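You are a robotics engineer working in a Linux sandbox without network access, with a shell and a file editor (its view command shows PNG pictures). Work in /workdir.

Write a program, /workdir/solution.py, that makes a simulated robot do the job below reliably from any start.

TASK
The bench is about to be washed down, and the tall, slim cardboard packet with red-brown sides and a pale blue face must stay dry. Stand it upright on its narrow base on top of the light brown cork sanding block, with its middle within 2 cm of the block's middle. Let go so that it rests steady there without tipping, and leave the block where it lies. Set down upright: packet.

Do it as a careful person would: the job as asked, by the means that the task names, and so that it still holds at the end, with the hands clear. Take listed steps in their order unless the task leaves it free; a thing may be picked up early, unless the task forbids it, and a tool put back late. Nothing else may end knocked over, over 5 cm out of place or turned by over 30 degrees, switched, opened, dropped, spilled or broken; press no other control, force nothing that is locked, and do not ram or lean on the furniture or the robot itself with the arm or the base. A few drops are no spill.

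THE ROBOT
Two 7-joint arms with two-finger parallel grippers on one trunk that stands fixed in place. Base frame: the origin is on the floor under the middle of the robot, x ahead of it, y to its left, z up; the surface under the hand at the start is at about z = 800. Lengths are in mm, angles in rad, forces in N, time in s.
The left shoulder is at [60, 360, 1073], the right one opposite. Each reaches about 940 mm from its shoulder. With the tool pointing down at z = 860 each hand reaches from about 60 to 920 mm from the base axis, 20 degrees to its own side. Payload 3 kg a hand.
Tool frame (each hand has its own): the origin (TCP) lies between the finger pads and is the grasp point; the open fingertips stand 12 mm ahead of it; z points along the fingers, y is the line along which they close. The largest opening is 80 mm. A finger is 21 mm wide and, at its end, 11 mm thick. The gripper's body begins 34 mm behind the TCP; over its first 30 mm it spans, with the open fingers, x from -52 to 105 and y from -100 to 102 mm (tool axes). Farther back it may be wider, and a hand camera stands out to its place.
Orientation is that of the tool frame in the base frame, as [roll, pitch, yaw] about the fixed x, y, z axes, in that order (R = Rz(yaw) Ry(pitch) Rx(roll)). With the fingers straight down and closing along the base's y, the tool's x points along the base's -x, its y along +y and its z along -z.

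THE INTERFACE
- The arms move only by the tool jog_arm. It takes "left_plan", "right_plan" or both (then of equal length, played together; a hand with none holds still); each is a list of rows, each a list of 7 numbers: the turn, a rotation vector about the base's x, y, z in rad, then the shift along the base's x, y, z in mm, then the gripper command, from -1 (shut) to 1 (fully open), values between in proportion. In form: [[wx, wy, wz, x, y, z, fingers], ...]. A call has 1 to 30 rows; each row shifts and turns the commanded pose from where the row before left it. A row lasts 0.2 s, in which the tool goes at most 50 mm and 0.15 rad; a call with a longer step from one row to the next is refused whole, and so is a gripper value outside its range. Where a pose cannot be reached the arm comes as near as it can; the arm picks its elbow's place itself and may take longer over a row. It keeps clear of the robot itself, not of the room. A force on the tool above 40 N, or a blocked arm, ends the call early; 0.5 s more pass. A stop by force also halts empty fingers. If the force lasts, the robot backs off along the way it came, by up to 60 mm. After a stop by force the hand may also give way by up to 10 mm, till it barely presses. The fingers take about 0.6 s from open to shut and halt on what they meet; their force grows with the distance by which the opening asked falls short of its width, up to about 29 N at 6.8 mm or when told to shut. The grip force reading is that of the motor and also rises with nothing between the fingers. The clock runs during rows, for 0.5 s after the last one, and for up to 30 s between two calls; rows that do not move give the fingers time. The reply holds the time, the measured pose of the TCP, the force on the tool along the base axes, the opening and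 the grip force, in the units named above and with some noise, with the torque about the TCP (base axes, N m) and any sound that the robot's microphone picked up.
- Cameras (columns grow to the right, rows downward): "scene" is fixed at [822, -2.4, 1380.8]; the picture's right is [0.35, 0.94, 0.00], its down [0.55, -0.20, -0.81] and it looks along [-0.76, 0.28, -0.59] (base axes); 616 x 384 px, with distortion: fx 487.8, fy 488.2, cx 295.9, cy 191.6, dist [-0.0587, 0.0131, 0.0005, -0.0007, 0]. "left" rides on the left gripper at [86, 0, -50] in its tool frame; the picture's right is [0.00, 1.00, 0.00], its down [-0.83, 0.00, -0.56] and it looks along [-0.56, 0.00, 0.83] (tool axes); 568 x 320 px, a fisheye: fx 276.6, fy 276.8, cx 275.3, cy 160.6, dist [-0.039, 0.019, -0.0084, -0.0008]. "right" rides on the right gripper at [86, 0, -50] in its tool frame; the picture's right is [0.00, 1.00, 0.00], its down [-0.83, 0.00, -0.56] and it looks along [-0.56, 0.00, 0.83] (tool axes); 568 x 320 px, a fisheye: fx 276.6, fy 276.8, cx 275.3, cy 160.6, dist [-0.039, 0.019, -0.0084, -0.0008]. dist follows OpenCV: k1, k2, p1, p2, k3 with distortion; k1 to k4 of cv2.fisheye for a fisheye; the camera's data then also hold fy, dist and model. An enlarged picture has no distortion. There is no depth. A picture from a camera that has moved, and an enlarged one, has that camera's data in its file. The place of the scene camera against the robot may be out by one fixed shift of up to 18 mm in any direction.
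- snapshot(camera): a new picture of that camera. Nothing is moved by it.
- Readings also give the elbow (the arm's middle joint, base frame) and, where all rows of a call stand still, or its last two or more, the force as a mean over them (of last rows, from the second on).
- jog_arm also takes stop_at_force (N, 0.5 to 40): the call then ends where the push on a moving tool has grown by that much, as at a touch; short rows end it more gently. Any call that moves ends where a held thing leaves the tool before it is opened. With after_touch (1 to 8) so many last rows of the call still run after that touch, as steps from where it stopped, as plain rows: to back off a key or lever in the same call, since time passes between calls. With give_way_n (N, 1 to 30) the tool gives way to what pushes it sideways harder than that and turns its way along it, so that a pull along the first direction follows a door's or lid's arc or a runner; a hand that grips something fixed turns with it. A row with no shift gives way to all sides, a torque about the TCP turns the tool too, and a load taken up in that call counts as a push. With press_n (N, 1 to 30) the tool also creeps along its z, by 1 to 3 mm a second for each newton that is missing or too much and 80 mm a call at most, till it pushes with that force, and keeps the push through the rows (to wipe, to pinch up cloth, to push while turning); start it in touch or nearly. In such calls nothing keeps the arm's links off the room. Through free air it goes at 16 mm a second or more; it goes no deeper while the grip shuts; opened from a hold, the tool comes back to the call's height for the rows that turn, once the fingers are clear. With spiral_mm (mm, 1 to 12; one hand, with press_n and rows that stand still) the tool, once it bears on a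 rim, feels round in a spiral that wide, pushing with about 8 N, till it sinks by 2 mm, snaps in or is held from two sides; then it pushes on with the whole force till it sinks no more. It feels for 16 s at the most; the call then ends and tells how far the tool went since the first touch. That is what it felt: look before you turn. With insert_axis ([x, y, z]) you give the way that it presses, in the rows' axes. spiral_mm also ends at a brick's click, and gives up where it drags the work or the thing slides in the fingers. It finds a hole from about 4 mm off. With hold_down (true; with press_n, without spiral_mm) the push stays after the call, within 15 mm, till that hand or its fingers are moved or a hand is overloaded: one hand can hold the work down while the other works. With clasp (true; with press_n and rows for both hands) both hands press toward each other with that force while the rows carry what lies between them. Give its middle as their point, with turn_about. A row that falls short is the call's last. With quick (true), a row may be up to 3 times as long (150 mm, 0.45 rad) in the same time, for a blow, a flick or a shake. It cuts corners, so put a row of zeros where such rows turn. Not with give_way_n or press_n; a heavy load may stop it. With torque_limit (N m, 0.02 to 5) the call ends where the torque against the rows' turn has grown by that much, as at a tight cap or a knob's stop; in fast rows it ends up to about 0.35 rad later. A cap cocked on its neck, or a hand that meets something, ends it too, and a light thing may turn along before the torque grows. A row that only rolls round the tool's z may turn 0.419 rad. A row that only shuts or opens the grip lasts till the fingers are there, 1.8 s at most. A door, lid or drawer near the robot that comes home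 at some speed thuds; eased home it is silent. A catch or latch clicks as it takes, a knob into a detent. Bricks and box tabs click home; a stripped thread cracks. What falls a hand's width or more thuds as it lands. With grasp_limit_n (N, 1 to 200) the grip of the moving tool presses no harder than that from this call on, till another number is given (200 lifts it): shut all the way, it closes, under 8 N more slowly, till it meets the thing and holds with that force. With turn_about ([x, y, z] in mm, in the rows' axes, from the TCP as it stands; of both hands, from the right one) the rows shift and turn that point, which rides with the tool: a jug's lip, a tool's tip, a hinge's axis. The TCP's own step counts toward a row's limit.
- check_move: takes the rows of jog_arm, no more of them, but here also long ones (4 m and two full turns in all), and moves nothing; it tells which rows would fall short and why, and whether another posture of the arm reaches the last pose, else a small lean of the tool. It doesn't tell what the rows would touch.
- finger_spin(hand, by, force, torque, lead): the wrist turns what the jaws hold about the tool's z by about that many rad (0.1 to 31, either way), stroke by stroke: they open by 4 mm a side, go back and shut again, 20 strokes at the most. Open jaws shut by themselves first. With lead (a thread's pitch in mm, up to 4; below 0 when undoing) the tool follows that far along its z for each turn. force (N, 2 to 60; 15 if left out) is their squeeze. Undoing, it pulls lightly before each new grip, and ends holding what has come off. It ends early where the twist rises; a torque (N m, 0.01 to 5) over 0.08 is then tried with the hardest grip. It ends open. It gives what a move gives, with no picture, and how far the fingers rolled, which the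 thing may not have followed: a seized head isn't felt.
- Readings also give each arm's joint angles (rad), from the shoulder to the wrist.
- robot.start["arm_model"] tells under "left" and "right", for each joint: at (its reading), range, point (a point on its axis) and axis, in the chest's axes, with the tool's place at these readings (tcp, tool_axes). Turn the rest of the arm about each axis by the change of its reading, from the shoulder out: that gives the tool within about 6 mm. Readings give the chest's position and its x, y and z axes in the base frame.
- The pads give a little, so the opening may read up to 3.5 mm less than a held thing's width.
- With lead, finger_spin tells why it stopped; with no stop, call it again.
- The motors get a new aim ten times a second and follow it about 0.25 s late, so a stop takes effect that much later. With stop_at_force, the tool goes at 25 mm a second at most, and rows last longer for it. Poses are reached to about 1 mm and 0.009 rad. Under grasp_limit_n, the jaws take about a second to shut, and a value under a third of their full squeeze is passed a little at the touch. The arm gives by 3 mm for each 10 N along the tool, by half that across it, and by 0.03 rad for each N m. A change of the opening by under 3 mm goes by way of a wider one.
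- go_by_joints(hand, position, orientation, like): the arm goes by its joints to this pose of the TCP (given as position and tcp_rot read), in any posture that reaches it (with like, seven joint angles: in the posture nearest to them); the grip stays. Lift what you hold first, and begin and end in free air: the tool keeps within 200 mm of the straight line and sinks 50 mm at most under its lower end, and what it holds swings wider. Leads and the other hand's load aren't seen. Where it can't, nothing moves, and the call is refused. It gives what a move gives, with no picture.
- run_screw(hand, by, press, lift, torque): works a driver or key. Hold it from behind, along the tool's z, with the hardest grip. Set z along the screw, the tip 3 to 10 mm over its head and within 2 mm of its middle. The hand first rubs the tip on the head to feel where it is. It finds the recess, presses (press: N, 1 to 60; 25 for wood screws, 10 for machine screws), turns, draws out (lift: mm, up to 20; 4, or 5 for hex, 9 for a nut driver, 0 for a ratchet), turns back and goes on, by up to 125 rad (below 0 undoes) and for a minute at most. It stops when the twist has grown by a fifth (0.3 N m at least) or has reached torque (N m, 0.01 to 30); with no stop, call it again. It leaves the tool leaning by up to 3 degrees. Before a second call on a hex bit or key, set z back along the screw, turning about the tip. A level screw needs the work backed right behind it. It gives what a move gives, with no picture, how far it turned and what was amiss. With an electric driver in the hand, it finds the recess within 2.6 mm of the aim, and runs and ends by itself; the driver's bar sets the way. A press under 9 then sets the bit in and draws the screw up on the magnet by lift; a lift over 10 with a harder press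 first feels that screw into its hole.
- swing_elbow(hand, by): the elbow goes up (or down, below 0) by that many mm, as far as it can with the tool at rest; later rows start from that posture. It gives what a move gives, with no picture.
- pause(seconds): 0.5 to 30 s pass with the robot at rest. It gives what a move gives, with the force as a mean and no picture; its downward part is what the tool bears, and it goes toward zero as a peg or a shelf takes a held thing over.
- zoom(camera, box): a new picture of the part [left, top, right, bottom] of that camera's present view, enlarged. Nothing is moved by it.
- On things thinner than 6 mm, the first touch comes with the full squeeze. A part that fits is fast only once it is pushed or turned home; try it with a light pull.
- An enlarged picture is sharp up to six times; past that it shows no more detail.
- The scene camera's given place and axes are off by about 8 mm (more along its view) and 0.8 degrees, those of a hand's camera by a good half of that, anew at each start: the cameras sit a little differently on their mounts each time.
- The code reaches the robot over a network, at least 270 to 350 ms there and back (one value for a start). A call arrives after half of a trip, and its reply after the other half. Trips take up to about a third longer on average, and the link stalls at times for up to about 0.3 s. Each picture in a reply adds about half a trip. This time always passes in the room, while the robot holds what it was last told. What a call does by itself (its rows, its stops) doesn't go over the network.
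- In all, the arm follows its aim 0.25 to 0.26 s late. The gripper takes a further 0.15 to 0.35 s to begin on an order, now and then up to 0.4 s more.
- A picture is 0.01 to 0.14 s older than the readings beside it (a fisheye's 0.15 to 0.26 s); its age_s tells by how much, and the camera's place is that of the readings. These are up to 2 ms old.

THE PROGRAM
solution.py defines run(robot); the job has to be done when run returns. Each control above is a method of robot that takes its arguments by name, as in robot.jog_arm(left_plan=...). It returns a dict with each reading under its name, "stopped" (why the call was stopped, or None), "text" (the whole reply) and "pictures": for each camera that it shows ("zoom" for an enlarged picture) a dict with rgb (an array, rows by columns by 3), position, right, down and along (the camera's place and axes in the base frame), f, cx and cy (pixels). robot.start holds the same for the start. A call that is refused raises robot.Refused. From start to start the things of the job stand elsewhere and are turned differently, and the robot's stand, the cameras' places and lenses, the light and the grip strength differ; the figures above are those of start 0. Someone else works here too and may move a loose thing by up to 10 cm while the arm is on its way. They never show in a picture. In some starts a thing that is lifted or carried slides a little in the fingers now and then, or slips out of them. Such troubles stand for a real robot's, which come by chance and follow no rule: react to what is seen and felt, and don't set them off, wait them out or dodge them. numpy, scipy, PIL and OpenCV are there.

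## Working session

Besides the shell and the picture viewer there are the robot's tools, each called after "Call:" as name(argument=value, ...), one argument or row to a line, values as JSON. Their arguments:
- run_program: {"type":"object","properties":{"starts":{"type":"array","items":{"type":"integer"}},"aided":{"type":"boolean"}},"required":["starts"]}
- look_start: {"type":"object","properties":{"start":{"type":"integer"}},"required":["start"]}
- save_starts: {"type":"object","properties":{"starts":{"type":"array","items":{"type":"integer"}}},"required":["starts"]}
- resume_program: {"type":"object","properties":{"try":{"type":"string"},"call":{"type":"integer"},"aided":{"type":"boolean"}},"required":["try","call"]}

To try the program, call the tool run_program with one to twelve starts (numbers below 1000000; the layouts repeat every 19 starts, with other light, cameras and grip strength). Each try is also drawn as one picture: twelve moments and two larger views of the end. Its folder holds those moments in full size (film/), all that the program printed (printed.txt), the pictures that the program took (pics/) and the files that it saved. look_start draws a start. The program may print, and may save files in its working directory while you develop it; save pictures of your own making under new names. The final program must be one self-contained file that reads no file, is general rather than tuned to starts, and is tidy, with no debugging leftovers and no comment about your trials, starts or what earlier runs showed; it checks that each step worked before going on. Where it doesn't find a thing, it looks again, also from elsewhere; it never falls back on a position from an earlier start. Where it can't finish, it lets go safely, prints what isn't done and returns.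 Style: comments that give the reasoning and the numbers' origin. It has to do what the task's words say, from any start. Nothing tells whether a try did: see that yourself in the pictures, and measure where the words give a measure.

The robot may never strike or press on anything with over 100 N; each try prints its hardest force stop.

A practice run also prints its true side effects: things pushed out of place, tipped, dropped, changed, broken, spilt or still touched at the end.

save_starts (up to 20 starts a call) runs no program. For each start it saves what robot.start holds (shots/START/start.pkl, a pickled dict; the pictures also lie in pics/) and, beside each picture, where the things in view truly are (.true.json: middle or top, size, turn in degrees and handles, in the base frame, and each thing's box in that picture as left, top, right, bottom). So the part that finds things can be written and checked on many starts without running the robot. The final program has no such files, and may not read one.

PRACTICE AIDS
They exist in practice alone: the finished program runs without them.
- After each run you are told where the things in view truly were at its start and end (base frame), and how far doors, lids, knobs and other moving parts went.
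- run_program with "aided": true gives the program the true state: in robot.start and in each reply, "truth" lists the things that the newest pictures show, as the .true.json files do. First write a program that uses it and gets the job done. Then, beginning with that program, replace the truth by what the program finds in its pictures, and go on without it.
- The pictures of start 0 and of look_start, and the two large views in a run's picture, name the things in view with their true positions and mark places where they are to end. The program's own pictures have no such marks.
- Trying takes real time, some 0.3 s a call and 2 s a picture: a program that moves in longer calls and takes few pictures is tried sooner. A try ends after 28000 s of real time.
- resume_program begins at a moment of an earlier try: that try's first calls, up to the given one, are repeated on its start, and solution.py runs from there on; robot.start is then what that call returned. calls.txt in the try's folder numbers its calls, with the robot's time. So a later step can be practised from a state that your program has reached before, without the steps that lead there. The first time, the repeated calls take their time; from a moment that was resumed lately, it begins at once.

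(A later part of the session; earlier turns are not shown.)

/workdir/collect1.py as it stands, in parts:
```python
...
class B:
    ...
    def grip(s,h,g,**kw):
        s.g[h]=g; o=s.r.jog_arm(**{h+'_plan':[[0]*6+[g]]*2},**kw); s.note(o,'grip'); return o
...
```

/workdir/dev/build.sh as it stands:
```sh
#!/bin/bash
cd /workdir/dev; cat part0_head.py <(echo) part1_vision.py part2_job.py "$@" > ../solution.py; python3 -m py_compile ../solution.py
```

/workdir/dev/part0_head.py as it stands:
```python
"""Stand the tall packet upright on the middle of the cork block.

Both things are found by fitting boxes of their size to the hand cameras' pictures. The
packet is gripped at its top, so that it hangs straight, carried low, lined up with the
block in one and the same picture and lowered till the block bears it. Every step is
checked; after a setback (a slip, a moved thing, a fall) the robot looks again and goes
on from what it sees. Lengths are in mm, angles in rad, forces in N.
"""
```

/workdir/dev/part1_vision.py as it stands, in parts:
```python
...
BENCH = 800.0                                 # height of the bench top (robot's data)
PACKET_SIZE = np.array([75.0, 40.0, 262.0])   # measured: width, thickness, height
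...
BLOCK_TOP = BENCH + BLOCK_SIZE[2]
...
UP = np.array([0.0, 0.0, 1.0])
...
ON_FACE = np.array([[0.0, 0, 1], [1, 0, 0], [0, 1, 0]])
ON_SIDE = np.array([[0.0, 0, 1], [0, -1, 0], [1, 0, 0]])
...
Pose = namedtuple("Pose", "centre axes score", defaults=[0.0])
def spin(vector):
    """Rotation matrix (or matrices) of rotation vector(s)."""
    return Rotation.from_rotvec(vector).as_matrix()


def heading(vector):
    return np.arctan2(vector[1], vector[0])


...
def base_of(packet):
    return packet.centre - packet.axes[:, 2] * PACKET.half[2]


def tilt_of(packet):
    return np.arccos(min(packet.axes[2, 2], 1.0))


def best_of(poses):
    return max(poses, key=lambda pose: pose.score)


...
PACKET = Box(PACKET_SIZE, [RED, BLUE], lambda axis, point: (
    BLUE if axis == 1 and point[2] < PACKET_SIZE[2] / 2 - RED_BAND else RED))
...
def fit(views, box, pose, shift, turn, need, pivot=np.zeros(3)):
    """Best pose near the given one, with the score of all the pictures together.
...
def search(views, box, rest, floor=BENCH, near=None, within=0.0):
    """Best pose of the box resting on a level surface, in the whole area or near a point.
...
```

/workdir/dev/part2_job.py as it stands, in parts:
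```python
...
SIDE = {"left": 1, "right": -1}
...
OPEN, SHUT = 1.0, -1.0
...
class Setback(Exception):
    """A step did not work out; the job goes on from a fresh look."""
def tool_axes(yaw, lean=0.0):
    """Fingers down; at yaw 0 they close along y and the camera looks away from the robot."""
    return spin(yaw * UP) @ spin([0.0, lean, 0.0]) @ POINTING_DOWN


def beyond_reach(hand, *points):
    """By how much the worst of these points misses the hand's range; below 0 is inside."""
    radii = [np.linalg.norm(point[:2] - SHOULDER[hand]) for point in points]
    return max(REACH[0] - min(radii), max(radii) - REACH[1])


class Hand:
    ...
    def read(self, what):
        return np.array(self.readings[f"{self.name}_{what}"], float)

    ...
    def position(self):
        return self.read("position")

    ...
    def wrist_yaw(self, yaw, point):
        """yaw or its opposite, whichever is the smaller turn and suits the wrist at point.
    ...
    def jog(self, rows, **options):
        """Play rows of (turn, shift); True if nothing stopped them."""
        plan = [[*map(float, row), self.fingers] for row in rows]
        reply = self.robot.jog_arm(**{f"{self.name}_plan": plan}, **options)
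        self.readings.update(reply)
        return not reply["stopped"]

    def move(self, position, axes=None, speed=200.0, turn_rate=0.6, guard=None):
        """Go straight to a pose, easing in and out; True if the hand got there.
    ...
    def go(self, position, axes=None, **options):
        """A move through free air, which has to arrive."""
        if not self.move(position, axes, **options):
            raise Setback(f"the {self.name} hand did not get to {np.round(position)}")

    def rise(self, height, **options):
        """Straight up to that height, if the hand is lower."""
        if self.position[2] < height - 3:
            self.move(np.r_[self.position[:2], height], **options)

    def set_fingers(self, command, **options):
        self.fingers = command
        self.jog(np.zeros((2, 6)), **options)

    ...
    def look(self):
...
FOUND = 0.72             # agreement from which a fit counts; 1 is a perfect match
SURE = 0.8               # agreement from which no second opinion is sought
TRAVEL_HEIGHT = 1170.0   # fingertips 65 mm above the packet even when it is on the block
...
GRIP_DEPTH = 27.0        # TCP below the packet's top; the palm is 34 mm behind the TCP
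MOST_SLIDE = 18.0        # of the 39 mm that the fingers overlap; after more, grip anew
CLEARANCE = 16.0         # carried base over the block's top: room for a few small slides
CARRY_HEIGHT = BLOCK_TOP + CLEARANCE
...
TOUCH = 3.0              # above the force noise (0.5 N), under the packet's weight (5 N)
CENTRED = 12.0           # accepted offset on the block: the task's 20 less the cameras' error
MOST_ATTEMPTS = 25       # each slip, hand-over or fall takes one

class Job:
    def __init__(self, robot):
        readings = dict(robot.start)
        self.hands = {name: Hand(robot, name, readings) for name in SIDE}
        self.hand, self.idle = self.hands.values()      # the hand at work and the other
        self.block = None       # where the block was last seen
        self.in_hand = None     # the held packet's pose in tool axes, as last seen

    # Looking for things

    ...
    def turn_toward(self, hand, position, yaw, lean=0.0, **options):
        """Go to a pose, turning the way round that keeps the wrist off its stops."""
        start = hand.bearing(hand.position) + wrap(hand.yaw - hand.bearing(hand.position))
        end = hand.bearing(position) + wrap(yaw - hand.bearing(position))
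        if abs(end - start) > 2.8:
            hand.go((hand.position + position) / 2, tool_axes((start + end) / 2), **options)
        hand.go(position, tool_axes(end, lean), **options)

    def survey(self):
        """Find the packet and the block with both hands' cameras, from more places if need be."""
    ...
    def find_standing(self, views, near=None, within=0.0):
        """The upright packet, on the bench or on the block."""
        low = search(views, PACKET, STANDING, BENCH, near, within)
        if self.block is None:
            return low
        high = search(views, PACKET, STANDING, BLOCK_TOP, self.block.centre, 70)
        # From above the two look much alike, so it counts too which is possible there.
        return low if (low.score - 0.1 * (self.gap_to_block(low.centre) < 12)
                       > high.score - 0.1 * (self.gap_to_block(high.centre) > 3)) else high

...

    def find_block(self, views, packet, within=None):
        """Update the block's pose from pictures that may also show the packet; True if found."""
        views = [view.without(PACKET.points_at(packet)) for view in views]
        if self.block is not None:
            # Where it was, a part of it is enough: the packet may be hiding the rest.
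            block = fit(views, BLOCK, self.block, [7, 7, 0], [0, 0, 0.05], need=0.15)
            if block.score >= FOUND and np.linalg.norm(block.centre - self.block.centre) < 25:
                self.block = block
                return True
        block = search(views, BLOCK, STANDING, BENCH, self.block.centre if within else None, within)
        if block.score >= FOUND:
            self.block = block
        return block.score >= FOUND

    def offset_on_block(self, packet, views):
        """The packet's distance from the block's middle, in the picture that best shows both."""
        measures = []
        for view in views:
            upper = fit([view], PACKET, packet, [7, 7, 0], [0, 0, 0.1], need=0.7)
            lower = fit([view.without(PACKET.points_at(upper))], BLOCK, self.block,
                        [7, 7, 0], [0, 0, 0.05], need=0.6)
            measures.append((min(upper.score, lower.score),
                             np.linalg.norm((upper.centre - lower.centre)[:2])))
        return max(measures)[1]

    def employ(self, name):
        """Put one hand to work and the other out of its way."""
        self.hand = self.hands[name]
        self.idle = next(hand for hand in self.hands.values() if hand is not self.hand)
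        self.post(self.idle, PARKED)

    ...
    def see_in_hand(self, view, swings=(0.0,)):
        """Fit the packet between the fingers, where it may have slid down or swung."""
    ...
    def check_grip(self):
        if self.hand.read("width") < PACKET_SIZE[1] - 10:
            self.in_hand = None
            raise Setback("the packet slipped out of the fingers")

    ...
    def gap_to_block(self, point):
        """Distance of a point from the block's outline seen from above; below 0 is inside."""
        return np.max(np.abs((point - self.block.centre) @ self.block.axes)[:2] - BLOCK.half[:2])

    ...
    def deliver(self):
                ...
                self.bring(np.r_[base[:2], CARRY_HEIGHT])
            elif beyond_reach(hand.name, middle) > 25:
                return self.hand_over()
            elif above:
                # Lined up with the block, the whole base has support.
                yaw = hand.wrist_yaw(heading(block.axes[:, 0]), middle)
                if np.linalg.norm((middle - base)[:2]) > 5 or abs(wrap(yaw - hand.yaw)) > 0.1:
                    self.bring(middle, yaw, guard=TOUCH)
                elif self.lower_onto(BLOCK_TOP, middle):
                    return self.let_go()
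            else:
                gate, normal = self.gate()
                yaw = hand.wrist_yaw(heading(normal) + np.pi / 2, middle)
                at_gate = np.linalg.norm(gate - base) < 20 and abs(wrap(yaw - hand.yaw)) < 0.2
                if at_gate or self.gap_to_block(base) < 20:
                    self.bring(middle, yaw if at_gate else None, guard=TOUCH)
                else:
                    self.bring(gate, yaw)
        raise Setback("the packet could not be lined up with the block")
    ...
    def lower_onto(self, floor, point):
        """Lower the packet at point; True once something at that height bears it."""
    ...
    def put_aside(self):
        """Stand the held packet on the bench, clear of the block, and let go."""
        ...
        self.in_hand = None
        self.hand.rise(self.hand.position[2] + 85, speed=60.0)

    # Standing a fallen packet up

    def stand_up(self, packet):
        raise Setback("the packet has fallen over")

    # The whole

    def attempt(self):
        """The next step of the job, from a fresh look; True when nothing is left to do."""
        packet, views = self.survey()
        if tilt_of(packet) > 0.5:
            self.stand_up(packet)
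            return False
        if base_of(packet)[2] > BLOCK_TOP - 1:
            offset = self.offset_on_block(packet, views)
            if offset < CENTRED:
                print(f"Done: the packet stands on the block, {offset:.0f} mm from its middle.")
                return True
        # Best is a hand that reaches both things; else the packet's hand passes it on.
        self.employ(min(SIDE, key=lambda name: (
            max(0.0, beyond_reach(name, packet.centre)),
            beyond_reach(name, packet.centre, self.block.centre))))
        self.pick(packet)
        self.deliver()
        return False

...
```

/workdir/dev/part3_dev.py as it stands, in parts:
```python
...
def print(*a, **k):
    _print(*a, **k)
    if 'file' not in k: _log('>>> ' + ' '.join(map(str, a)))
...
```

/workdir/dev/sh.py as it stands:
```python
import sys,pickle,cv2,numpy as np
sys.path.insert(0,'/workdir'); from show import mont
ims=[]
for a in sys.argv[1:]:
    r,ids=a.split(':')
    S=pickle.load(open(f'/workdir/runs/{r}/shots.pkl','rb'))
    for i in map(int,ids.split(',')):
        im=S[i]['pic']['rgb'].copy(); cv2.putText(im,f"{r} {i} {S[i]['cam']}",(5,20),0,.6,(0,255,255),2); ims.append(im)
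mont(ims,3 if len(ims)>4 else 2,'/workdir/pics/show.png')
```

```bash
cd /workdir/dev; cat > ed.py <<'EOF'
class Ed:
    def __init__(s,f): s.f=f; s.s=open(f).read()
    def rep(s,a,b,n=1):
        assert s.s.count(a)==n,(a,s.s.count(a)); s.s=s.s.replace(a,b)
    def between(s,a,b,new):
        i=s.s.index(a); j=s.s.index(b,i); s.s=s.s[:i]+new+s.s[j:]
    def save(s): open(s.f,'w').write(s.s)
EOF
python3 - <<'EOF'
from ed import Ed
e=Ed('part2_job.py')
e.between('''        # From above the two look much alike''','    def find_block(','''        if self.gap_to_block(high.centre) > 5:
            return low
        # From above the two look much alike; but beside the block the packet's middle
        # keeps half its thickness (20 mm) away from it.
        if self.gap_to_block(low.centre) < 10:
            return high._replace(score=max(low.score, high.score))
        return best_of([low, high])

    def find_packet(self, views):
        packet = self.find_standing(views)
        if packet.score < SURE:
            packet = best_of([packet, self.find_lying(views)])
        return packet

    def find_lying(self, views):
        flat = best_of(search(views, PACKET, rest) for rest in (ON_FACE, ON_SIDE))
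        # It may be propped up on the block or on something else.
        return best_of([flat, fit(views, PACKET, flat, [7, 7, 7], [0.08, 0.08, 0.08], need=1.4)])

''')
e.rep('''            upper = fit([view], PACKET, packet, [7, 7, 0], [0, 0, 0.1], need=0.7)
''','''            # A free tilt keeps errors at the packet's top from shifting its base.
            upper = fit([view], PACKET, packet, [7, 7, 0], [0.03, 0.03, 0.1], 0.7, -PACKET.half * UP)
''')
e.rep("np.linalg.norm((upper.centre - lower.centre)[:2])))","np.linalg.norm((base_of(upper) - lower.centre)[:2])))")
e.rep('''CENTRED = 12.0           # accepted offset on the block: the task's 20 less the cameras' error
''','''ALLOWED_OFFSET = 20.0    # from the task
SURVEY_ERROR = 9.0       # of an offset measured from a lookout: about three pixels
''')
e.rep('''            if offset < CENTRED:
''','''            # A packet that was lined up from close by only needs confirming.
            if offset < ALLOWED_OFFSET - (0.0 if self.lined_up else SURVEY_ERROR):
''')
e.rep('''        self.in_hand = None     # the held packet's pose in tool axes, as last seen
''','''        self.in_hand = None     # the held packet's pose in tool axes, as last seen
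        self.lined_up = False   # whether it was last let go on the block's middle
''')
e.rep('''                elif self.lower_onto(BLOCK_TOP, middle):
''','''                elif self.lower_onto(BLOCK_TOP, middle):
                    self.lined_up = True
''')
e.rep('''        packet, views = self.survey()
        if tilt_of(packet) > 0.5:
            self.stand_up(packet)
            return False
        if base_of(packet)[2] > BLOCK_TOP - 1:
''','''        packet, views = self.survey()
        standing = tilt_of(packet) < 0.5
        if standing and base_of(packet)[2] > BLOCK_TOP - 1:
''')
e.rep('''        # Best is a hand that reaches both things''','''        self.lined_up = False
        if not standing:
            self.stand_up(packet)
            return False
        # Best is a hand that reaches both things''')
e.between('''    def stand_up(self, packet):''','    # The whole','''    def end_grip(self, packet):
        """Tool pose for a grip across a lying packet's top end, and the width to be gripped."""
        flat = np.abs(packet.axes[2, :2]).argmax()      # the box's axis that points up
        normal = packet.axes[:, flat] * np.sign(packet.axes[2, flat])
        point = (packet.centre + packet.axes[:, 2] * (PACKET.half[2] - END_GRIP)
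                 + normal * (PACKET.half[flat] - END_GRIP))
        point[2] = max(point[2], BENCH + 16)            # the fingertips are 12 mm ahead
        return point, self.hand.wrist_yaw(heading(-packet.axes[:, 2]), point), flat

    def stand_up(self, packet):
        """Raise a fallen packet by its top end, letting it swing in a light grip."""
        ends = packet.centre + np.outer((-1, 1), packet.axes[:, 2] * PACKET.half[2])
        self.employ(min(SIDE, key=lambda name: (max(0.0, beyond_reach(name, ends[1])),
                                                beyond_reach(name, *ends))))
        hand = self.hand
        point, yaw, flat = self.end_grip(packet)
        self.turn_toward(hand, np.r_[point[:2], TRAVEL_HEIGHT], yaw)
        for height in (170.0, 90.0, 55.0):
            self.turn_toward(hand, point + height * UP, yaw, speed=100.0)
            packet = fit([hand.look()], PACKET, packet, [6, 6, 6], [0.04, 0.04, 0.04], 0.3,
                         (PACKET.half[2] - END_GRIP) * UP)
            if packet.score < FOUND:
                raise Setback("the fallen packet is not where it was")
            point, yaw, flat = self.end_grip(packet)

        # Across the packet's width the fingers have 2.5 mm to spare. If one lands on the
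        # packet, the torque tells which, and the hand steps to that side.
        axes = tool_axes(yaw)
        for _ in range(6):
            hand.go(point + 42 * UP, axes, speed=40.0)
            torque = hand.read("torque")
            hand.move(point, axes, guard=TOUCH + 1)
            if hand.position[2] < point[2] + 12:
                break
            point = point - 3.5 * axes[:, 1] * np.sign((hand.read("torque") - torque) @ axes[:, 0])
        else:
            raise Setback("the fingers do not get round the fallen packet")
        hand.set_fingers(SHUT, grasp_limit_n=LIGHT_GRIP)
        if abs(hand.read("width") - PACKET_SIZE[1 - flat]) > 5:
            hand.set_fingers(OPEN, grasp_limit_n=200)
            raise Setback("the fingers did not close on the fallen packet")

        # The top end goes up on an arc round the base, which stays where it is. The arc
        # is a little tall, so that the packet is never pressed onto the bench.
        start, length = hand.position, PACKET_SIZE[2] - END_GRIP
        outward = packet.axes[:, 2] * [1, 1, 0]
        angles = np.linspace(0, np.pi / 2, 28)
        arc = np.outer(np.cos(angles), length * outward) + np.outer(
            np.sin(angles), (BENCH + length + 20 - start[2]) * UP)
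        swung = spin(np.pi / 2 * np.cross(outward, UP) / np.linalg.norm(outward)) @ packet.axes
        swung = Rotation.align_vectors([UP], [swung[:, 2]])[0].as_matrix() @ swung
        self.in_hand = Pose((start - packet.centre) @ packet.axes @ -swung.T @ axes, axes.T @ swung)
        hand.jog(np.hstack([np.zeros((27, 3)), np.diff(arc, axis=0)]))
        hand.rise(CARRY_HEIGHT + length, speed=60.0)
        hand.set_fingers(SHUT, grasp_limit_n=200)
        self.check_grip()
        # The pads' friction leaves it hanging askew; setting it down makes up for that.
        self.see_in_hand(hand.look(), np.arange(-0.6, 0.61, 0.12))
        self.put_aside()

''')
e.rep('''MOST_SLIDE =''','''END_GRIP = 20.0          # from a lying packet's end and upper face: its corner swings past the palm
LIGHT_GRIP = 12.0        # bears the packet's 5 N but lets it swing between the pads
MOST_SLIDE =''')
e.save()
EOF
cat > part4_topple.py <<'EOF'

def prepare(spy):
    """dev: knock the packet over, in a direction that depends on the start"""
    job = Job(spy); T = spy.T['lawn feed packet']; c = np.array(T['centre']); A = spin(np.radians(T['yaw']) * UP)
    K = np.array(spy.T['sanding block']['centre'])
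    rnd = np.random.default_rng(int(abs(spy.start['left_force'][2] * 1000 + spy.start['right_position'][0] * 77)))
    opts = []
    for ax, s in itertools.product((0, 1), (-1, 1)):
        d = s * A[:, ax]; end = c + 290 * d
        if end[0] < min(c[0], K[0]) - 40 or end[1] > 380 or end[0] > 760: continue
        opts.append((rnd.random() + 0.3 * ax + MODE_BLOCK * (d @ (K - c)) / np.linalg.norm(K - c), ax, d))
    _, ax, d = max(opts, key=lambda o: o[0])
    job.employ(min(SIDE, key=lambda n: beyond_reach(n, c))); h = job.hand
    p = c - d * (PACKET.half[ax] + 35); h.rise(TRAVEL_HEIGHT); h.set_fingers(SHUT)
    job.turn_toward(h, np.r_[p[:2], TRAVEL_HEIGHT], h.wrist_yaw(heading(d), p))
    h.move(np.r_[p[:2], 1058]); h.move(h.position + d * (90 + 40 * (1 - ax)), speed=60); h.rise(TRAVEL_HEIGHT); h.set_fingers(OPEN)
    spy.pause(seconds=1)
    print('toppled', ax, d.round(2))
MODE_BLOCK = 0
EOF
./build.sh part3_dev.py part4_topple.py
```

```text
(no output)
```

Call:
run_program(
  starts=[20,21,22],
  aided=true,
)

```text
start 20: the program ran to its end; ended at 263 s after 131 calls; force stops 0; side effects: none; picture: runs/007_start20/film.png
truly, at the start (base frame, mm): lawn feed packet middle [315.0, 25.0, 931.0], turned -156.0 degrees; sanding block middle [409.0, -225.0, 815.0], turned 19.0 degrees; measuring tape hook middle [720.0, 41.0, 817.0], slid to 50.0 (shut 0.0, open 50.0); measuring tape middle [745.0, 99.0, 817.0], slid to 50.0 (shut 0.0, open 50.0)
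truly, at the end (base frame, mm): lawn feed packet middle [426.0, -243.0, 961.0], turned -159.0 degrees; sanding block middle [428.0, -242.0, 815.0], turned 21.0 degrees
truly, parts that move: measuring tape hook slides from 0 (shut) to 50 (open) mm: 50 at the start, 50 to 50 on the way, 50 at the end; measuring tape slides from 0 (shut) to 50 (open) mm: 50 at the start, 50 to 50 on the way, 50 at the end; spray bottle trigger turns from 0 (shut) to 20 (open) degrees: -0 at the start, -0 to -0 on the way, -0 at the end
toppled 1 [ 0.41 -0.91  0.  ]
Setback: the left hand did not get to [ 340  260 1370].
Setback: no place was found to stand the packet.
Setback: no place was found to stand the packet.
Done: the packet stands on the block, 11 mm from its middle.

start 21: the program ran to its end; ended at 2034 s after 304 calls; force stops 0; side effects: feed packet tipped; feed packet on the floor; picture: runs/007_start21/film.png
truly, at the start (base frame, mm): lawn feed packet middle [298.0, -49.0, 931.0], turned -85.0 degrees; sanding block middle [468.0, -311.0, 815.0], turned 68.0 degrees; measuring tape hook middle [720.0, -59.0, 817.0], slid to 50.0 (shut 0.0, open 50.0); measuring tape middle [745.0, -1.0, 817.0], slid to 50.0 (shut 0.0, open 50.0); measuring tape middle [763.0, 46.0, 817.0], slid to 50.0 (shut 0.0, open 50.0); measuring tape middle [781.0, 93.0, 817.0], slid to 50.0 (shut 0.0, open 50.0)
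truly, at the end (base frame, mm): sanding block middle [468.0, -311.0, 815.0], turned 68.0 degrees; spray bottle trigger middle [487.0, 702.0, 1025.0], turned to -0.0 degrees (shut 0.0, open 20.0)
truly, parts that move: measuring tape hook slides from 0 (shut) to 50 (open) mm: 50 at the start, 50 to 50 on the way, 50 at the end; measuring tape slides from 0 (shut) to 50 (open) mm: 50 at the start, 50 to 50 on the way, 50 at the end; spray bottle trigger turns from 0 (shut) to 20 (open) degrees: -0 at the start, -0 to -0 on the way, -0 at the end
toppled 0 [-0.09  1.   -0.  ]
Setback: no place was found to stand the packet.
Setback: no place was found to stand the packet.
Setback: the right hand did not get to [ 221.  329. 1022.].
Setback: the left hand did not get to [ 132.  558. 1170.].
Setback: the left hand did not get to [ 340  260 1370].
Setback: the left hand did not get to [ 340  260 1370].
Setback: the left hand did not get to [ 340  260 1370].
Setback: the left hand did not get to [ 340  260 1370].
Setback: the left hand did not get to [ 340  260 1370].
Setback: the left hand did not get to [ 340  260 1370].
Setback: the packet is not to be seen.
Setback: the packet is not to be seen.
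Setback: the packet is not to be seen.
Setback: the packet is not to be seen.
Setback: the packet is not to be seen.
Setback: the packet is not to be seen.
Setback: the packet is not to be seen.
Setback: the packet is not to be seen.
Setback: the packet is not to be seen.
Setback: the packet is not to be seen.
Setback: the packet is not to be seen.
Setback: the packet is not to be seen.
Setback: the packet is not to be seen.
Setback: the packet is not to be seen.
Setback: the packet is not to be seen.
Setback: the packet is not to be seen.
Not done: the packet is not known to stand on the block (the packet is not to be seen).

start 22: the program ran to its end; ended at 1530 s after 727 calls; force stops 0; side effects: none; picture: runs/007_start22/film.png
truly, at the start (base frame, mm): lawn feed packet middle [415.0, 90.0, 931.0], turned -90.0 degrees; sanding block middle [448.0, -260.0, 815.0], turned -94.0 degrees; measuring tape middle [745.0, 49.0, 817.0], slid to 50.0 (shut 0.0, open 50.0); measuring tape hook middle [720.0, -9.0, 817.0], slid to 50.0 (shut 0.0, open 50.0); measuring tape middle [763.0, 96.0, 817.0], slid to 50.0 (shut 0.0, open 50.0); measuring tape middle [781.0, 143.0, 817.0], slid to 50.0 (shut 0.0, open 50.0)
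truly, at the end (base frame, mm): lawn feed packet middle [382.0, 90.0, 931.0], turned -87.0 degrees; sanding block middle [448.0, -260.0, 815.0], turned -94.0 degrees; spray bottle trigger middle [545.0, 752.0, 1025.0], turned to -0.0 degrees (shut 0.0, open 20.0)
truly, parts that move: measuring tape slides from 0 (shut) to 50 (open) mm: 50 at the start, 44 to 50 on the way, 50 at the end; measuring tape hook slides from 0 (shut) to 50 (open) mm: 50 at the start, 50 to 50 on the way, 50 at the end; roller wheel turns from 0 (shut) to 360 (open) degrees: -0.2 at the start, -0.2 to -0.2 on the way, -0.2 at the end; tape release button slides from 0 (shut) to 3 (open) mm: -0 at the start, -0 to -0 on the way, -0 at the end; spray bottle trigger turns from 0 (shut) to 20 (open) degrees: -0 at the start, -0 to -0 on the way, -0 at the end
toppled 1 [1. 0. 0.]
Setback: the left hand did not get to [ 340  260 1370].
Setback: no place was found to stand the packet.
Setback: no place was found to stand the packet.
Setback: the block is not where it was.
Setback: the block is not where it was.
Setback: the block is not where it was.
Setback: the block is not where it was.
Setback: the block is not where it was.
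Setback: the block is not where it was.
Setback: the block is not where it was.
Setback: the block is not where it was.
Setback: the block is not where it was.
Setback: the block is not where it was.
Setback: no place was found to stand the packet.
Setback: the block is not where it was.
Setback: the block is not where it was.
Setback: the block is not where it was.
Setback: the block is not where it was.
Setback: the block is not where it was.
Setback: the block is not where it was.
Setback: the block is not where it was.
Setback: the block is not where it was.
Setback: the block is not where it was.
Setback: the block is not where it was.
Setback: the block is not where it was.
Setback: the block is not where it was.
Setback: the block is not where it was.
Not done: the packet is not known to stand on the block (the block is not where it was).
```

```bash
cd /workdir; f(){ grep -v "^  snap" $1 | sed -e 's/ B \[.*//' -e 's/the force on the tool changed by as.*  P/GUARD P/' -e 's/ shift .*//' | cut -c1-190; }; f runs/007_start20/log.txt | sed -n '9,75p'
```

```text
>>> toppled 1 [ 0.41 -0.91  0.  ]
25.3 survey/post/turn_toward l [158.5, 743.7, 1470.9] F[0.0, -0.3, -0.5] w80.0   P [396, -125, 838] -156 82
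>>> Setback: the left hand did not get to [ 340  260 1370].
26.5 recover/set_fingers l [158.5, 743.8, 1470.8] F[0.3, -0.1, 0.7] w80.0   P [396, -125, 838] -156 82
30.8 survey/post/turn_toward l [339.8, 257.5, 1368.5] F[-0.4, -0.5, -0.4] w80.0   P [396, -125, 838] -156 82
35.7 survey/post/turn_toward r [340.2, -257.9, 1371.7] F[0.8, -0.6, 1.0] w80.0   P [396, -125, 838] -156 82
    find_standing: [366. -56. 931.] yaw 25 tilt 0.0 s=0.47 (0.6s)
    find_lying: [ 404. -129.  832.] yaw 26 tilt 91.6 s=0.89 (17.9s)
    find_block: True [ 430. -249.  815.] yaw -162 tilt 0.0 s=0.78 (1.2s)
59.5 employ/post/turn_toward l [342.1, 560.4, 1300.3] F[-0.2, 0.4, -0.6] w80.0   P [396, -125, 838] -156 82
63.0 stand_up/turn_toward r [453.4, -229.4, 1170.9] F[0.8, 0.5, 1.0] w80.0   P [396, -125, 838] -156 82
66.2 stand_up/turn_toward r [455.1, -230.0, 997.3] F[0.1, 1.3, 0.1] w80.0   P [396, -125, 838] -156 82
69.2 stand_up/turn_toward r [442.3, -227.1, 939.2] F[0.2, 0.5, 0.6] w80.0   P [396, -125, 838] -156 82
71.8 stand_up/turn_toward r [438.1, -226.4, 904.2] F[-0.4, 0.4, -0.3] w80.0   P [396, -125, 838] -156 82
74.3 stand_up r [440.3, -229.4, 892.6] F[-0.1, 0.0, 0.1] w80.0   P [396, -125, 838] -156 82
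76.0 stand_up r [439.8, -229.9, 886.4] F[-0.8, 0.8, 1.4] w80.0 row 5 (right hand): GUARD P [396, -125, 838] -155 82
77.7 stand_up r [441.6, -227.5, 891.5] F[0.0, -0.3, -0.1] w80.0   P [396, -125, 838] -155 82
80.9 stand_up r [443.7, -228.6, 850.7] F[0.0, -0.2, 0.4] w80.0   P [396, -125, 838] -155 82
82.9 stand_up/set_fingers r [443.7, -228.6, 850.7] F[1.1, -0.3, -0.8] w75.1   P [396, -125, 838] -156 82
89.2 stand_up r [344.0, -11.9, 1064.3] F[0.7, -0.8, -5.2] w75.0   P [323, 34, 960] -156 27
91.0 stand_up/rise r [344.9, -12.2, 1086.0] F[0.0, 0.0, -4.5] w75.0   P [324, 34, 982] -156 27
92.8 stand_up/set_fingers r [345.3, -12.2, 1086.2] F[-0.2, 0.1, -5.1] w75.0   P [324, 34, 982] -156 27
    see_in_hand: rel [29.8 -4.1 75.9] base [304.  68. 894.] tilt 27.1
    see_in_hand: rel [25.7 -3.9 67.7] base [305.  65. 903.] tilt 27.8
    find_block: False [ 430. -249.  815.] yaw -162 tilt 0.0 s=0.78 (0.1s)
    find_block: True [ 424. -243.  815.] yaw -154 tilt 0.0 s=0.95 (0.2s)
104.5 stand_up/put_aside/bring r [304.1, 75.6, 1049.7] F[0.0, 0.1, -4.4] w75.0   P [306, 73, 934] -156 1
    see_in_hand: rel [25.8 -4.2 68.7] base [305.  65. 846.] tilt 0.7
    find_block: False [ 424. -243.  815.] yaw -154 tilt 0.0 s=0.95 (0.1s)
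    find_block: False [ 424. -243.  815.] yaw -154 tilt 0.0 s=0.95 (0.3s)
107.9 put_aside/lower_onto/load r [304.2, 75.5, 1049.3] F[0.5, -0.5, -4.6] w75.0   P [306, 72, 933] -156 1
109.5 put_aside/lower_onto/bring r [303.5, 77.0, 1047.2] F[-0.3, 0.5, -3.1] w75.0 row 4 (right hand): GUARD P [306, 73, 932] -156 1
111.2 stand_up/put_aside/lower_onto r [304.0, 76.3, 1047.3] F[0.8, 0.4, -0.6] w75.0   P [306, 73, 931] -156 1
112.6 put_aside/lower_onto/load r [304.0, 76.2, 1047.3] F[0.8, 0.5, 0.7] w75.0   P [306, 73, 931] -156 1
    see_in_hand: rel [26.2 -4.2 67.9] base [305.  66. 844.] tilt 0.6
115.2 put_aside/lower_onto/bring r [304.0, 75.3, 1047.6] F[0.4, -0.1, -4.1] w75.0   P [306, 71, 932] -156 1
    see_in_hand: rel [26.3 -4.4 67.5] base [305.  65. 845.] tilt 1.0
    find_block: False [ 424. -243.  815.] yaw -154 tilt 0.0 s=0.95 (0.2s)
    find_block: False [ 424. -243.  815.] yaw -154 tilt 0.0 s=0.95 (0.2s)
118.5 put_aside/lower_onto/load r [303.9, 75.3, 1047.7] F[-0.1, 0.3, -4.1] w75.0   P [306, 71, 932] -156 1
120.1 put_aside/lower_onto/bring r [303.7, 76.0, 1047.1] F[0.2, -0.6, -4.1] w75.0 row 4 (right hand): GUARD P [306, 72, 931] -156 1
121.8 stand_up/put_aside/lower_onto r [304.2, 76.2, 1047.2] F[0.6, 0.8, 0.3] w75.0   P [306, 72, 932] -156 1
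123.2 put_aside/lower_onto/load r [304.1, 76.2, 1047.2] F[0.1, 0.4, 0.4] w75.0   P [306, 72, 932] -156 1
    see_in_hand: rel [25.9 -4.4 67.6] base [306.  65. 844.] tilt 1.1
125.9 put_aside/lower_onto/bring r [304.2, 76.1, 1047.2] F[1.0, 0.7, -2.7] w75.0   P [306, 72, 932] -156 1
    see_in_hand: rel [26.  -4.3 67.3] base [306.  66. 845.] tilt 1.0
    find_block: False [ 424. -243.  815.] yaw -154 tilt 0.0 s=0.95 (0.1s)
    find_block: False [ 424. -243.  815.] yaw -154 tilt 0.0 s=0.95 (0.2s)
129.3 put_aside/lower_onto/load r [304.2, 76.1, 1047.2] F[-0.1, 1.0, -4.8] w75.0   P [306, 72, 932] -156 1
130.8 put_aside/lower_onto/bring r [304.6, 75.8, 1047.3] F[0.1, 1.2, -3.3] w75.0 row 3 (right hand): GUARD P [306, 72, 932] -156 1
132.4 stand_up/put_aside/lower_onto r [304.5, 76.8, 1047.4] F[1.0, 0.8, -0.2] w75.0   P [306, 73, 931] -156 2
133.8 put_aside/lower_onto/load r [304.4, 76.8, 1047.4] F[0.7, -0.1, 1.1] w75.0   P [306, 73, 932] -156 2
    see_in_hand: rel [26.1 -4.4 68.1] base [305.  66. 844.] tilt 0.9
136.5 put_aside/lower_onto/bring r [303.5, 76.2, 1047.4] F[0.0, 0.5, -5.0] w75.0   P [306, 72, 932] -156 1
>>> Setback: no place was found to stand the packet.
    see_in_hand: rel [26.  -4.3 67.7] base [305.  65. 844.] tilt 1.2
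    find_block: False [ 424. -243.  815.] yaw -154 tilt 0.0 s=0.95 (0.1s)
    find_block: False [ 424. -243.  815.] yaw -154 tilt 0.0 s=0.95 (0.2s)
139.8 put_aside/lower_onto/load r [303.6, 76.2, 1047.3] F[0.3, -0.5, -2.9] w75.0   P [306, 72, 932] -156 1
141.2 put_aside/lower_onto/bring r [303.8, 76.0, 1047.3] F[0.1, 0.5, -3.3] w75.0 row 3 (right hand): GUARD P [306, 72, 932] -156 1
142.8 recover/put_aside/lower_onto r [304.2, 76.4, 1047.2] F[0.3, 0.0, -4.0] w75.0   P [306, 73, 932] -156 1
144.3 put_aside/lower_onto/load r [304.2, 76.4, 1047.2] F[0.4, -0.5, -3.2] w75.0   P [306, 73, 932] -156 1
145.5 put_aside/lower_onto/bring r [304.4, 76.3, 1047.2] F[0.0, 0.1, -3.7] w75.0 row 2 (right hand): GUARD P [306, 73, 932] -156 1
147.1 recover/put_aside/lower_onto r [304.1, 76.0, 1047.2] F[1.5, 0.3, -0.5] w75.0   P [306, 72, 932] -156 1
148.6 put_aside/lower_onto/load r [304.1, 75.9, 1047.2] F[1.2, 0.8, 0.0] w75.0   P [306, 72, 932] -156 1
    see_in_hand: rel [26.3 -4.5 67.7] base [305.  66. 844.] tilt 0.8
151.2 put_aside/lower_onto/bring r [303.3, 75.5, 1047.3] F[0.0, 0.7, -3.2] w75.0   P [306, 72, 932] -156 1
```

```bash
cd /workdir; f(){ grep -v "^  snap" $1 | sed -e 's/ B \[.*//' -e 's/the force on the tool changed by as.*  P/GUARD P/' -e 's/ shift .*//' | cut -c1-190; }; f runs/007_start21/log.txt | sed -n '12,48p'; grep -n ">>>" runs/007_start21/log.txt | head -6
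```

```text
25.3 survey/post/rise l [293.3, 10.2, 1222.2] F[-0.2, 0.0, 0.0] w80.0   P [277, 122, 837] 16 90
29.3 survey/post/turn_toward l [340.0, 259.0, 1370.5] F[-0.4, -0.9, -1.2] w80.0   P [277, 122, 837] 16 90
32.3 survey/post/turn_toward r [339.6, -258.9, 1372.2] F[-0.4, -0.2, -0.7] w80.0   P [277, 122, 837] 16 90
    find_standing: [482. 618. 931.] yaw 164 tilt 0.0 s=0.50 (0.5s)
    find_lying: [277. 114. 849.] yaw -81 tilt 100.9 s=0.96 (25.8s)
    find_block: True [ 467. -313.  815.] yaw 68 tilt 0.0 s=0.93 (0.6s)
63.2 employ/post/turn_toward l [341.3, 559.7, 1299.3] F[0.1, 0.0, 0.8] w80.0   P [277, 122, 837] 16 90
67.6 stand_up/turn_toward r [291.7, 1.5, 1170.2] F[-0.4, 0.6, 0.4] w80.0   P [277, 122, 837] 16 90
70.6 stand_up/turn_toward r [288.7, 1.7, 1015.2] F[-0.4, 1.0, 0.5] w80.0   P [277, 122, 837] 16 90
73.8 stand_up/turn_toward r [299.0, 13.4, 933.2] F[0.6, -0.5, 1.6] w80.0   P [277, 122, 837] 16 90
76.5 stand_up/turn_toward r [292.7, 14.5, 900.0] F[0.9, -0.2, 0.8] w80.0   P [277, 122, 837] 16 90
79.1 stand_up r [296.8, 15.5, 889.7] F[-0.3, 0.8, -0.2] w80.0   P [277, 122, 837] 16 90
82.3 stand_up r [294.8, 14.5, 847.4] F[0.0, -0.3, -0.5] w80.0   P [277, 122, 837] 16 90
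85.5 stand_up/set_fingers r [294.6, 14.4, 847.4] F[0.3, -0.1, -0.4] w40.3   P [279, 122, 837] 14 90
91.7 stand_up r [264.8, 254.5, 1062.0] F[0.1, 0.2, -4.8] w39.7   P [260, 297, 961] 97 149
93.7 stand_up/rise r [264.0, 256.6, 1088.9] F[-0.1, -0.3, -4.4] w39.9   P [259, 298, 987] 97 149
95.0 stand_up/set_fingers r [264.1, 256.1, 1088.7] F[0.2, -0.3, -4.5] w39.9   P [259, 297, 987] 97 150
    see_in_hand: rel [-37.   -4.9 113.5] base [259. 352. 858.] tilt 26.5
    see_in_hand: rel [-36.9  -5.4 113.8] base [260. 352. 858.] tilt 26.5
    find_block: False [ 467. -313.  815.] yaw 68 tilt 0.0 s=0.93 (0.2s)
    find_block: False [ 467. -313.  815.] yaw 68 tilt 0.0 s=0.93 (0.1s)
105.2 stand_up/put_aside/bring r [259.0, 320.0, 1092.5] F[1.5, -0.8, -3.9] w39.9  ['row 6 (row 6: the arm is stretched; short by 4.0 mm and 0.017 rad)'] P [257, 332, 983] 97 165
    see_in_hand: rel [-37.9  -5.1 112.1] base [261. 352. 846.] tilt 11.1
    find_block: False [ 467. -313.  815.] yaw 68 tilt 0.0 s=0.93 (0.2s)
    find_block: False [ 467. -313.  815.] yaw 68 tilt 0.0 s=0.93 (0.7s)
108.6 stand_up/put_aside/bring r [258.1, 321.6, 1092.2] F[1.0, -0.8, -5.0] w39.9  ['row 1 (row 1: the arm is stretched; short by 4.0 mm and 0.017 rad)'] P [255, 333, 983] 97 165
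    see_in_hand: rel [-38.3  -5.5 113.4] base [259. 354. 844.] tilt 11.2
    find_block: False [ 467. -313.  815.] yaw 68 tilt 0.0 s=0.93 (0.3s)
    find_block: False [ 467. -313.  815.] yaw 68 tilt 0.0 s=0.93 (0.5s)
112.0 stand_up/put_aside/bring r [258.2, 321.5, 1091.9] F[0.0, 0.0, -5.2] w39.9  ['row 1 (row 1: the arm is stretched; short by 4.0 mm and 0.017 rad)'] P [255, 333, 982] 97 166
    see_in_hand: rel [-37.3  -5.2 112.8] base [259. 352. 844.] tilt 10.7
    find_block: False [ 467. -313.  815.] yaw 68 tilt 0.0 s=0.93 (0.2s)
    find_block: False [ 467. -313.  815.] yaw 68 tilt 0.0 s=0.93 (0.5s)
115.1 stand_up/put_aside/bring r [258.2, 321.4, 1092.2] F[0.0, -0.2, -5.0] w39.9  ['row 1 (row 1: the arm is stretched; short by 5.0 mm and 0.017 rad)'] P [255, 333, 983] 97 166
>>> Setback: no place was found to stand the packet.
    see_in_hand: rel [-37.9  -5.8 113. ] base [260. 353. 844.] tilt 10.9
    find_block: False [ 467. -313.  815.] yaw 68 tilt 0.0 s=0.93 (0.2s)
11:>>> toppled 0 [-0.09  1.   -0.  ]
60:>>> Setback: no place was found to stand the packet.
85:>>> Setback: no place was found to stand the packet.
114:>>> Setback: the right hand did not get to [ 221.  329. 1022.].
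126:>>> Setback: the left hand did not get to [ 132.  558. 1170.].
129:>>> Setback: the left hand did not get to [ 340  260 1370].
```

```bash
cd /workdir; f(){ grep -v "^  snap" $1 | sed -e 's/ B \[.*//' -e 's/the force on the tool changed by as.*  P/GUARD P/' -e 's/ shift .*//' | cut -c1-230; }; f runs/007_start21/log.txt | grep -n "" | sed -n '68,118p' | grep -v "see_in_hand\|find_block: F"; grep -n -m3 -B6 "not where it was" runs/007_start22/log.txt | cut -c1-150 | head -8
```

```text
68:138.1 recover/set_fingers r [256.1, 317.0, 1101.3] F[0.0, -0.3, 0.5] w80.1   P [202, 361, 922] 95 162
69:139.2 survey/post/rise r [255.6, 316.2, 1104.5] F[0.1, 0.0, 0.4] w80.1  ['row 1 (row 1: the arm is stretched; short by 4.0 mm and 0.0 rad)'] P [202, 361, 922] 95 162
70:144.0 survey/post/turn_toward r [341.4, -260.8, 1369.6] F[-1.0, 0.1, 0.7] w80.1   P [201, 361, 922] 94 162
71:147.0 survey/post/turn_toward l [339.7, 260.5, 1370.0] F[0.9, 0.4, 0.9] w80.0   P [203, 358, 923] 95 163
72:    find_standing: [151. 279. 931.] yaw 89 tilt 0.0 s=0.51 (1.4s)
73:    find_lying: [680. 570. 820.] yaw -24 tilt 90.0 s=0.61 (20.9s)
74:172.7 survey/post/turn_toward r [519.5, -219.0, 1349.1] F[0.7, 0.0, 0.1] w80.1   P [203, 359, 923] 96 163
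75:175.1 survey/post/turn_toward l [519.7, 219.4, 1349.6] F[0.7, -0.5, -0.6] w80.0   P [203, 360, 923] 96 163
76:    find_standing: [151. 279. 931.] yaw 89 tilt 0.0 s=0.51 (2.6s)
77:    find_lying: [122. 311. 825.] yaw -48 tilt 95.8 s=0.74 (44.2s)
78:209.1 survey/post/turn_toward r [399.3, -481.6, 1370.5] F[-0.1, -0.7, -1.2] w80.1   P [203, 360, 923] 97 163
79:212.1 survey/post/turn_toward l [400.0, 478.5, 1369.7] F[0.9, 0.7, 0.2] w80.0   P [193, 361, 919] 88 161
80:    find_standing: [130. 312. 931.] yaw 35 tilt 0.0 s=0.55 (4.3s)
81:    find_lying: [182. 434. 842.] yaw -148 tilt 93.2 s=0.77 (77.2s)
82:    find_block: True [ 470. -329.  815.] yaw 70 tilt 0.0 s=0.95 (0.9s)
83:245.3 employ/post/turn_toward l [339.6, 562.4, 1299.9] F[0.0, -0.3, -0.5] w80.0   P [187, 363, 916] 80 160
84:251.1 stand_up/turn_toward r [220.1, 330.8, 1171.9] F[0.1, -0.5, 0.4] w80.1   P [187, 363, 916] 80 159
85:253.1 stand_up/turn_toward r [222.0, 327.8, 1083.1] F[-0.5, 0.1, 0.3] w80.1  ['row 6 (row 6: the arm would meet the other arm; short by 8.0 mm and 0.0 rad)'] P [187, 363, 916] 80 159
86:>>> Setback: the right hand did not get to [ 221.  329. 1022.].
87:255.7 recover/rise r [221.8, 326.7, 1170.7] F[0.1, -0.6, 0.0] w80.1   P [187, 363, 916] 79 159
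88:256.9 recover/set_fingers r [221.9, 326.6, 1170.9] F[-0.8, 0.1, -0.1] w80.1   P [187, 363, 916] 79 159
89:261.8 survey/post/turn_toward r [339.0, -258.1, 1371.6] F[0.4, -0.3, -0.5] w80.1   P [187, 363, 916] 79 159
90:264.8 survey/post/turn_toward l [343.6, 259.5, 1370.6] F[1.2, -0.2, 0.0] w80.0   P [188, 360, 917] 73 159
91:    find_standing: [151. 273. 931.] yaw 91 tilt 0.0 s=0.48 (1.3s)
92:    find_lying: [174. 457. 823.] yaw -156 tilt 81.6 s=0.81 (20.6s)
93:    find_block: True [ 468. -326.  815.] yaw 71 tilt 0.0 s=0.94 (0.3s)
94:290.9 employ/post/turn_toward r [338.6, -560.5, 1299.7] F[-1.0, 0.1, -0.1] w80.1   P [188, 360, 917] 72 159
95:294.6 stand_up/turn_toward l [194.5, 467.5, 1230.9] F[-0.9, 0.5, -0.9] w80.0 row 15 (left hand): the arm was blocked (upper arm on somet  P [177, 371, 911] 65 155
96:>>> Setback: the left hand did not get to [ 132.  558. 1170.].
97:295.9 recover/set_fingers l [194.6, 467.4, 1230.8] F[0.2, 0.1, -0.1] w80.0   P [177, 371, 911] 65 155
98:298.9 survey/post/turn_toward l [249.0, 387.9, 1285.9] F[-0.6, -1.3, 0.2] w80.0 row 7 (left hand): the arm was blocked (upper arm on someth  P [178, 365, 911] 64 156
99:>>> Setback: the left hand did not get to [ 340  260 1370].
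100:301.4 recover/set_fingers l [249.0, 388.3, 1286.0] F[-0.1, -0.8, -0.3] w80.0   P [178, 365, 911] 64 156
101:303.9 survey/post/turn_toward l [251.6, 385.0, 1288.2] F[-0.5, 0.1, 0.2] w80.0 row 2 (left hand): the arm was blocked (upper arm on someth  P [178, 365, 911] 64 156
102:>>> Setback: the left hand did not get to [ 340  260 1370].
103:305.1 recover/set_fingers l [251.6, 384.9, 1288.2] F[0.0, -0.2, -0.2] w80.0   P [178, 365, 911] 64 156
104:307.8 survey/post/turn_toward l [255.4, 380.0, 1293.1] F[2.0, -2.3, 2.1] w80.0 row 3 (left hand): the arm was blocked (upper arm on someth  P [178, 364, 911] 64 156
105:>>> Setback: the left hand did not get to [ 340  260 1370].
106:309.1 recover/set_fingers l [255.9, 379.0, 1293.4] F[0.1, -0.4, -0.7] w80.0   P [178, 364, 911] 64 156
107:312.1 survey/post/turn_toward l [261.3, 374.5, 1295.9] F[1.0, 0.2, -0.4] w80.0 row 3 (left hand): the arm was blocked (upper arm on someth  P [178, 364, 911] 64 156
108:>>> Setback: the left hand did not get to [ 340  260 1370].
109:313.4 recover/set_fingers l [261.5, 374.5, 1295.8] F[0.7, 0.6, -0.3] w80.0   P [178, 364, 911] 64 156
110:316.1 survey/post/turn_toward l [265.9, 370.2, 1299.1] F[-0.1, 0.0, 0.0] w80.0 row 2 (left hand): the arm was blocked (upper arm on someth  P [178, 363, 912] 64 156
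111:>>> Setback: the left hand did not get to [ 340  260 1370].
112:317.3 recover/set_fingers l [266.0, 370.2, 1299.1] F[0.0, 0.4, -0.6] w80.0   P [178, 363, 912] 64 156
113:318.8 survey/post/turn_toward l [273.1, 360.0, 1307.0] F[-0.5, -0.9, 0.7] w80.0 row 2 (left hand): the arm was blocked (upper arm on someth  P [179, 362, 912] 64 156
114:>>> Setback: the left hand did not get to [ 340  260 1370].
115:320.5 recover/set_fingers l [274.2, 360.2, 1306.9] F[0.5, 0.0, -0.5] w80.0   P [179, 363, 912] 64 156
116:323.1 survey/post/turn_toward l [339.8, 258.9, 1368.5] F[-0.8, 0.0, -0.7] w80.0   P [181, 355, 913] 64 157
117:326.2 survey/post/turn_toward r [338.3, -259.7, 1370.4] F[-0.2, 0.5, -0.1] w80.1   P [285, 233, 37] 17 90
118:    find_standing: [ 160. -650.  931.] yaw 0 tilt 0.0 s=0.00 (0.0s)
138-214.0 pick r [387.7, 91.1, 1080.4] F[0.9, 0.0, -4.4] w39.9   P [388, 90, 976] -90 0 B [448, -260, 815] -94
139-  snap27 right deliver/observe
140-    see_in_hand: rel [ -0.9   0.3 104. ] base [387.  92. 845.] tilt 0.3 shift [0.  4.9 2.5] (0.9s)
141-    find_block: False [ 452. -275.  815.] yaw 84 tilt 0.0 s=0.93 (0.3s)
142-  snap28 left deliver/observe
143-    find_block: False [ 452. -275.  815.] yaw 84 tilt 0.0 s=0.93 (0.5s)
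144:>>> Setback: the block is not where it was.
--
```

```bash
cd /workdir; grep -n "snap" runs/007_start20/log.txt | head -12 | tr '\n' ' '; python3 dev/sh.py 007_start22:27,28 007_start20:2,4,5,7
```

```text
15:  snap0 left survey 16:  snap1 right survey 23:  snap2 right stand_up 25:  snap3 right stand_up 27:  snap4 right stand_up 36:  snap5 right stand_up 38:  snap6 right stand_up/put_aside/observe 41:  snap7 left stand_up/put_aside/observe 44:  snap8 right stand_up/put_aside/observe 47:  snap9 left stand_up/put_aside/observe 53:  snap10 right stand_up/put_aside/lower_onto 56:  snap11 right stand_up/put_aside/observe 
```

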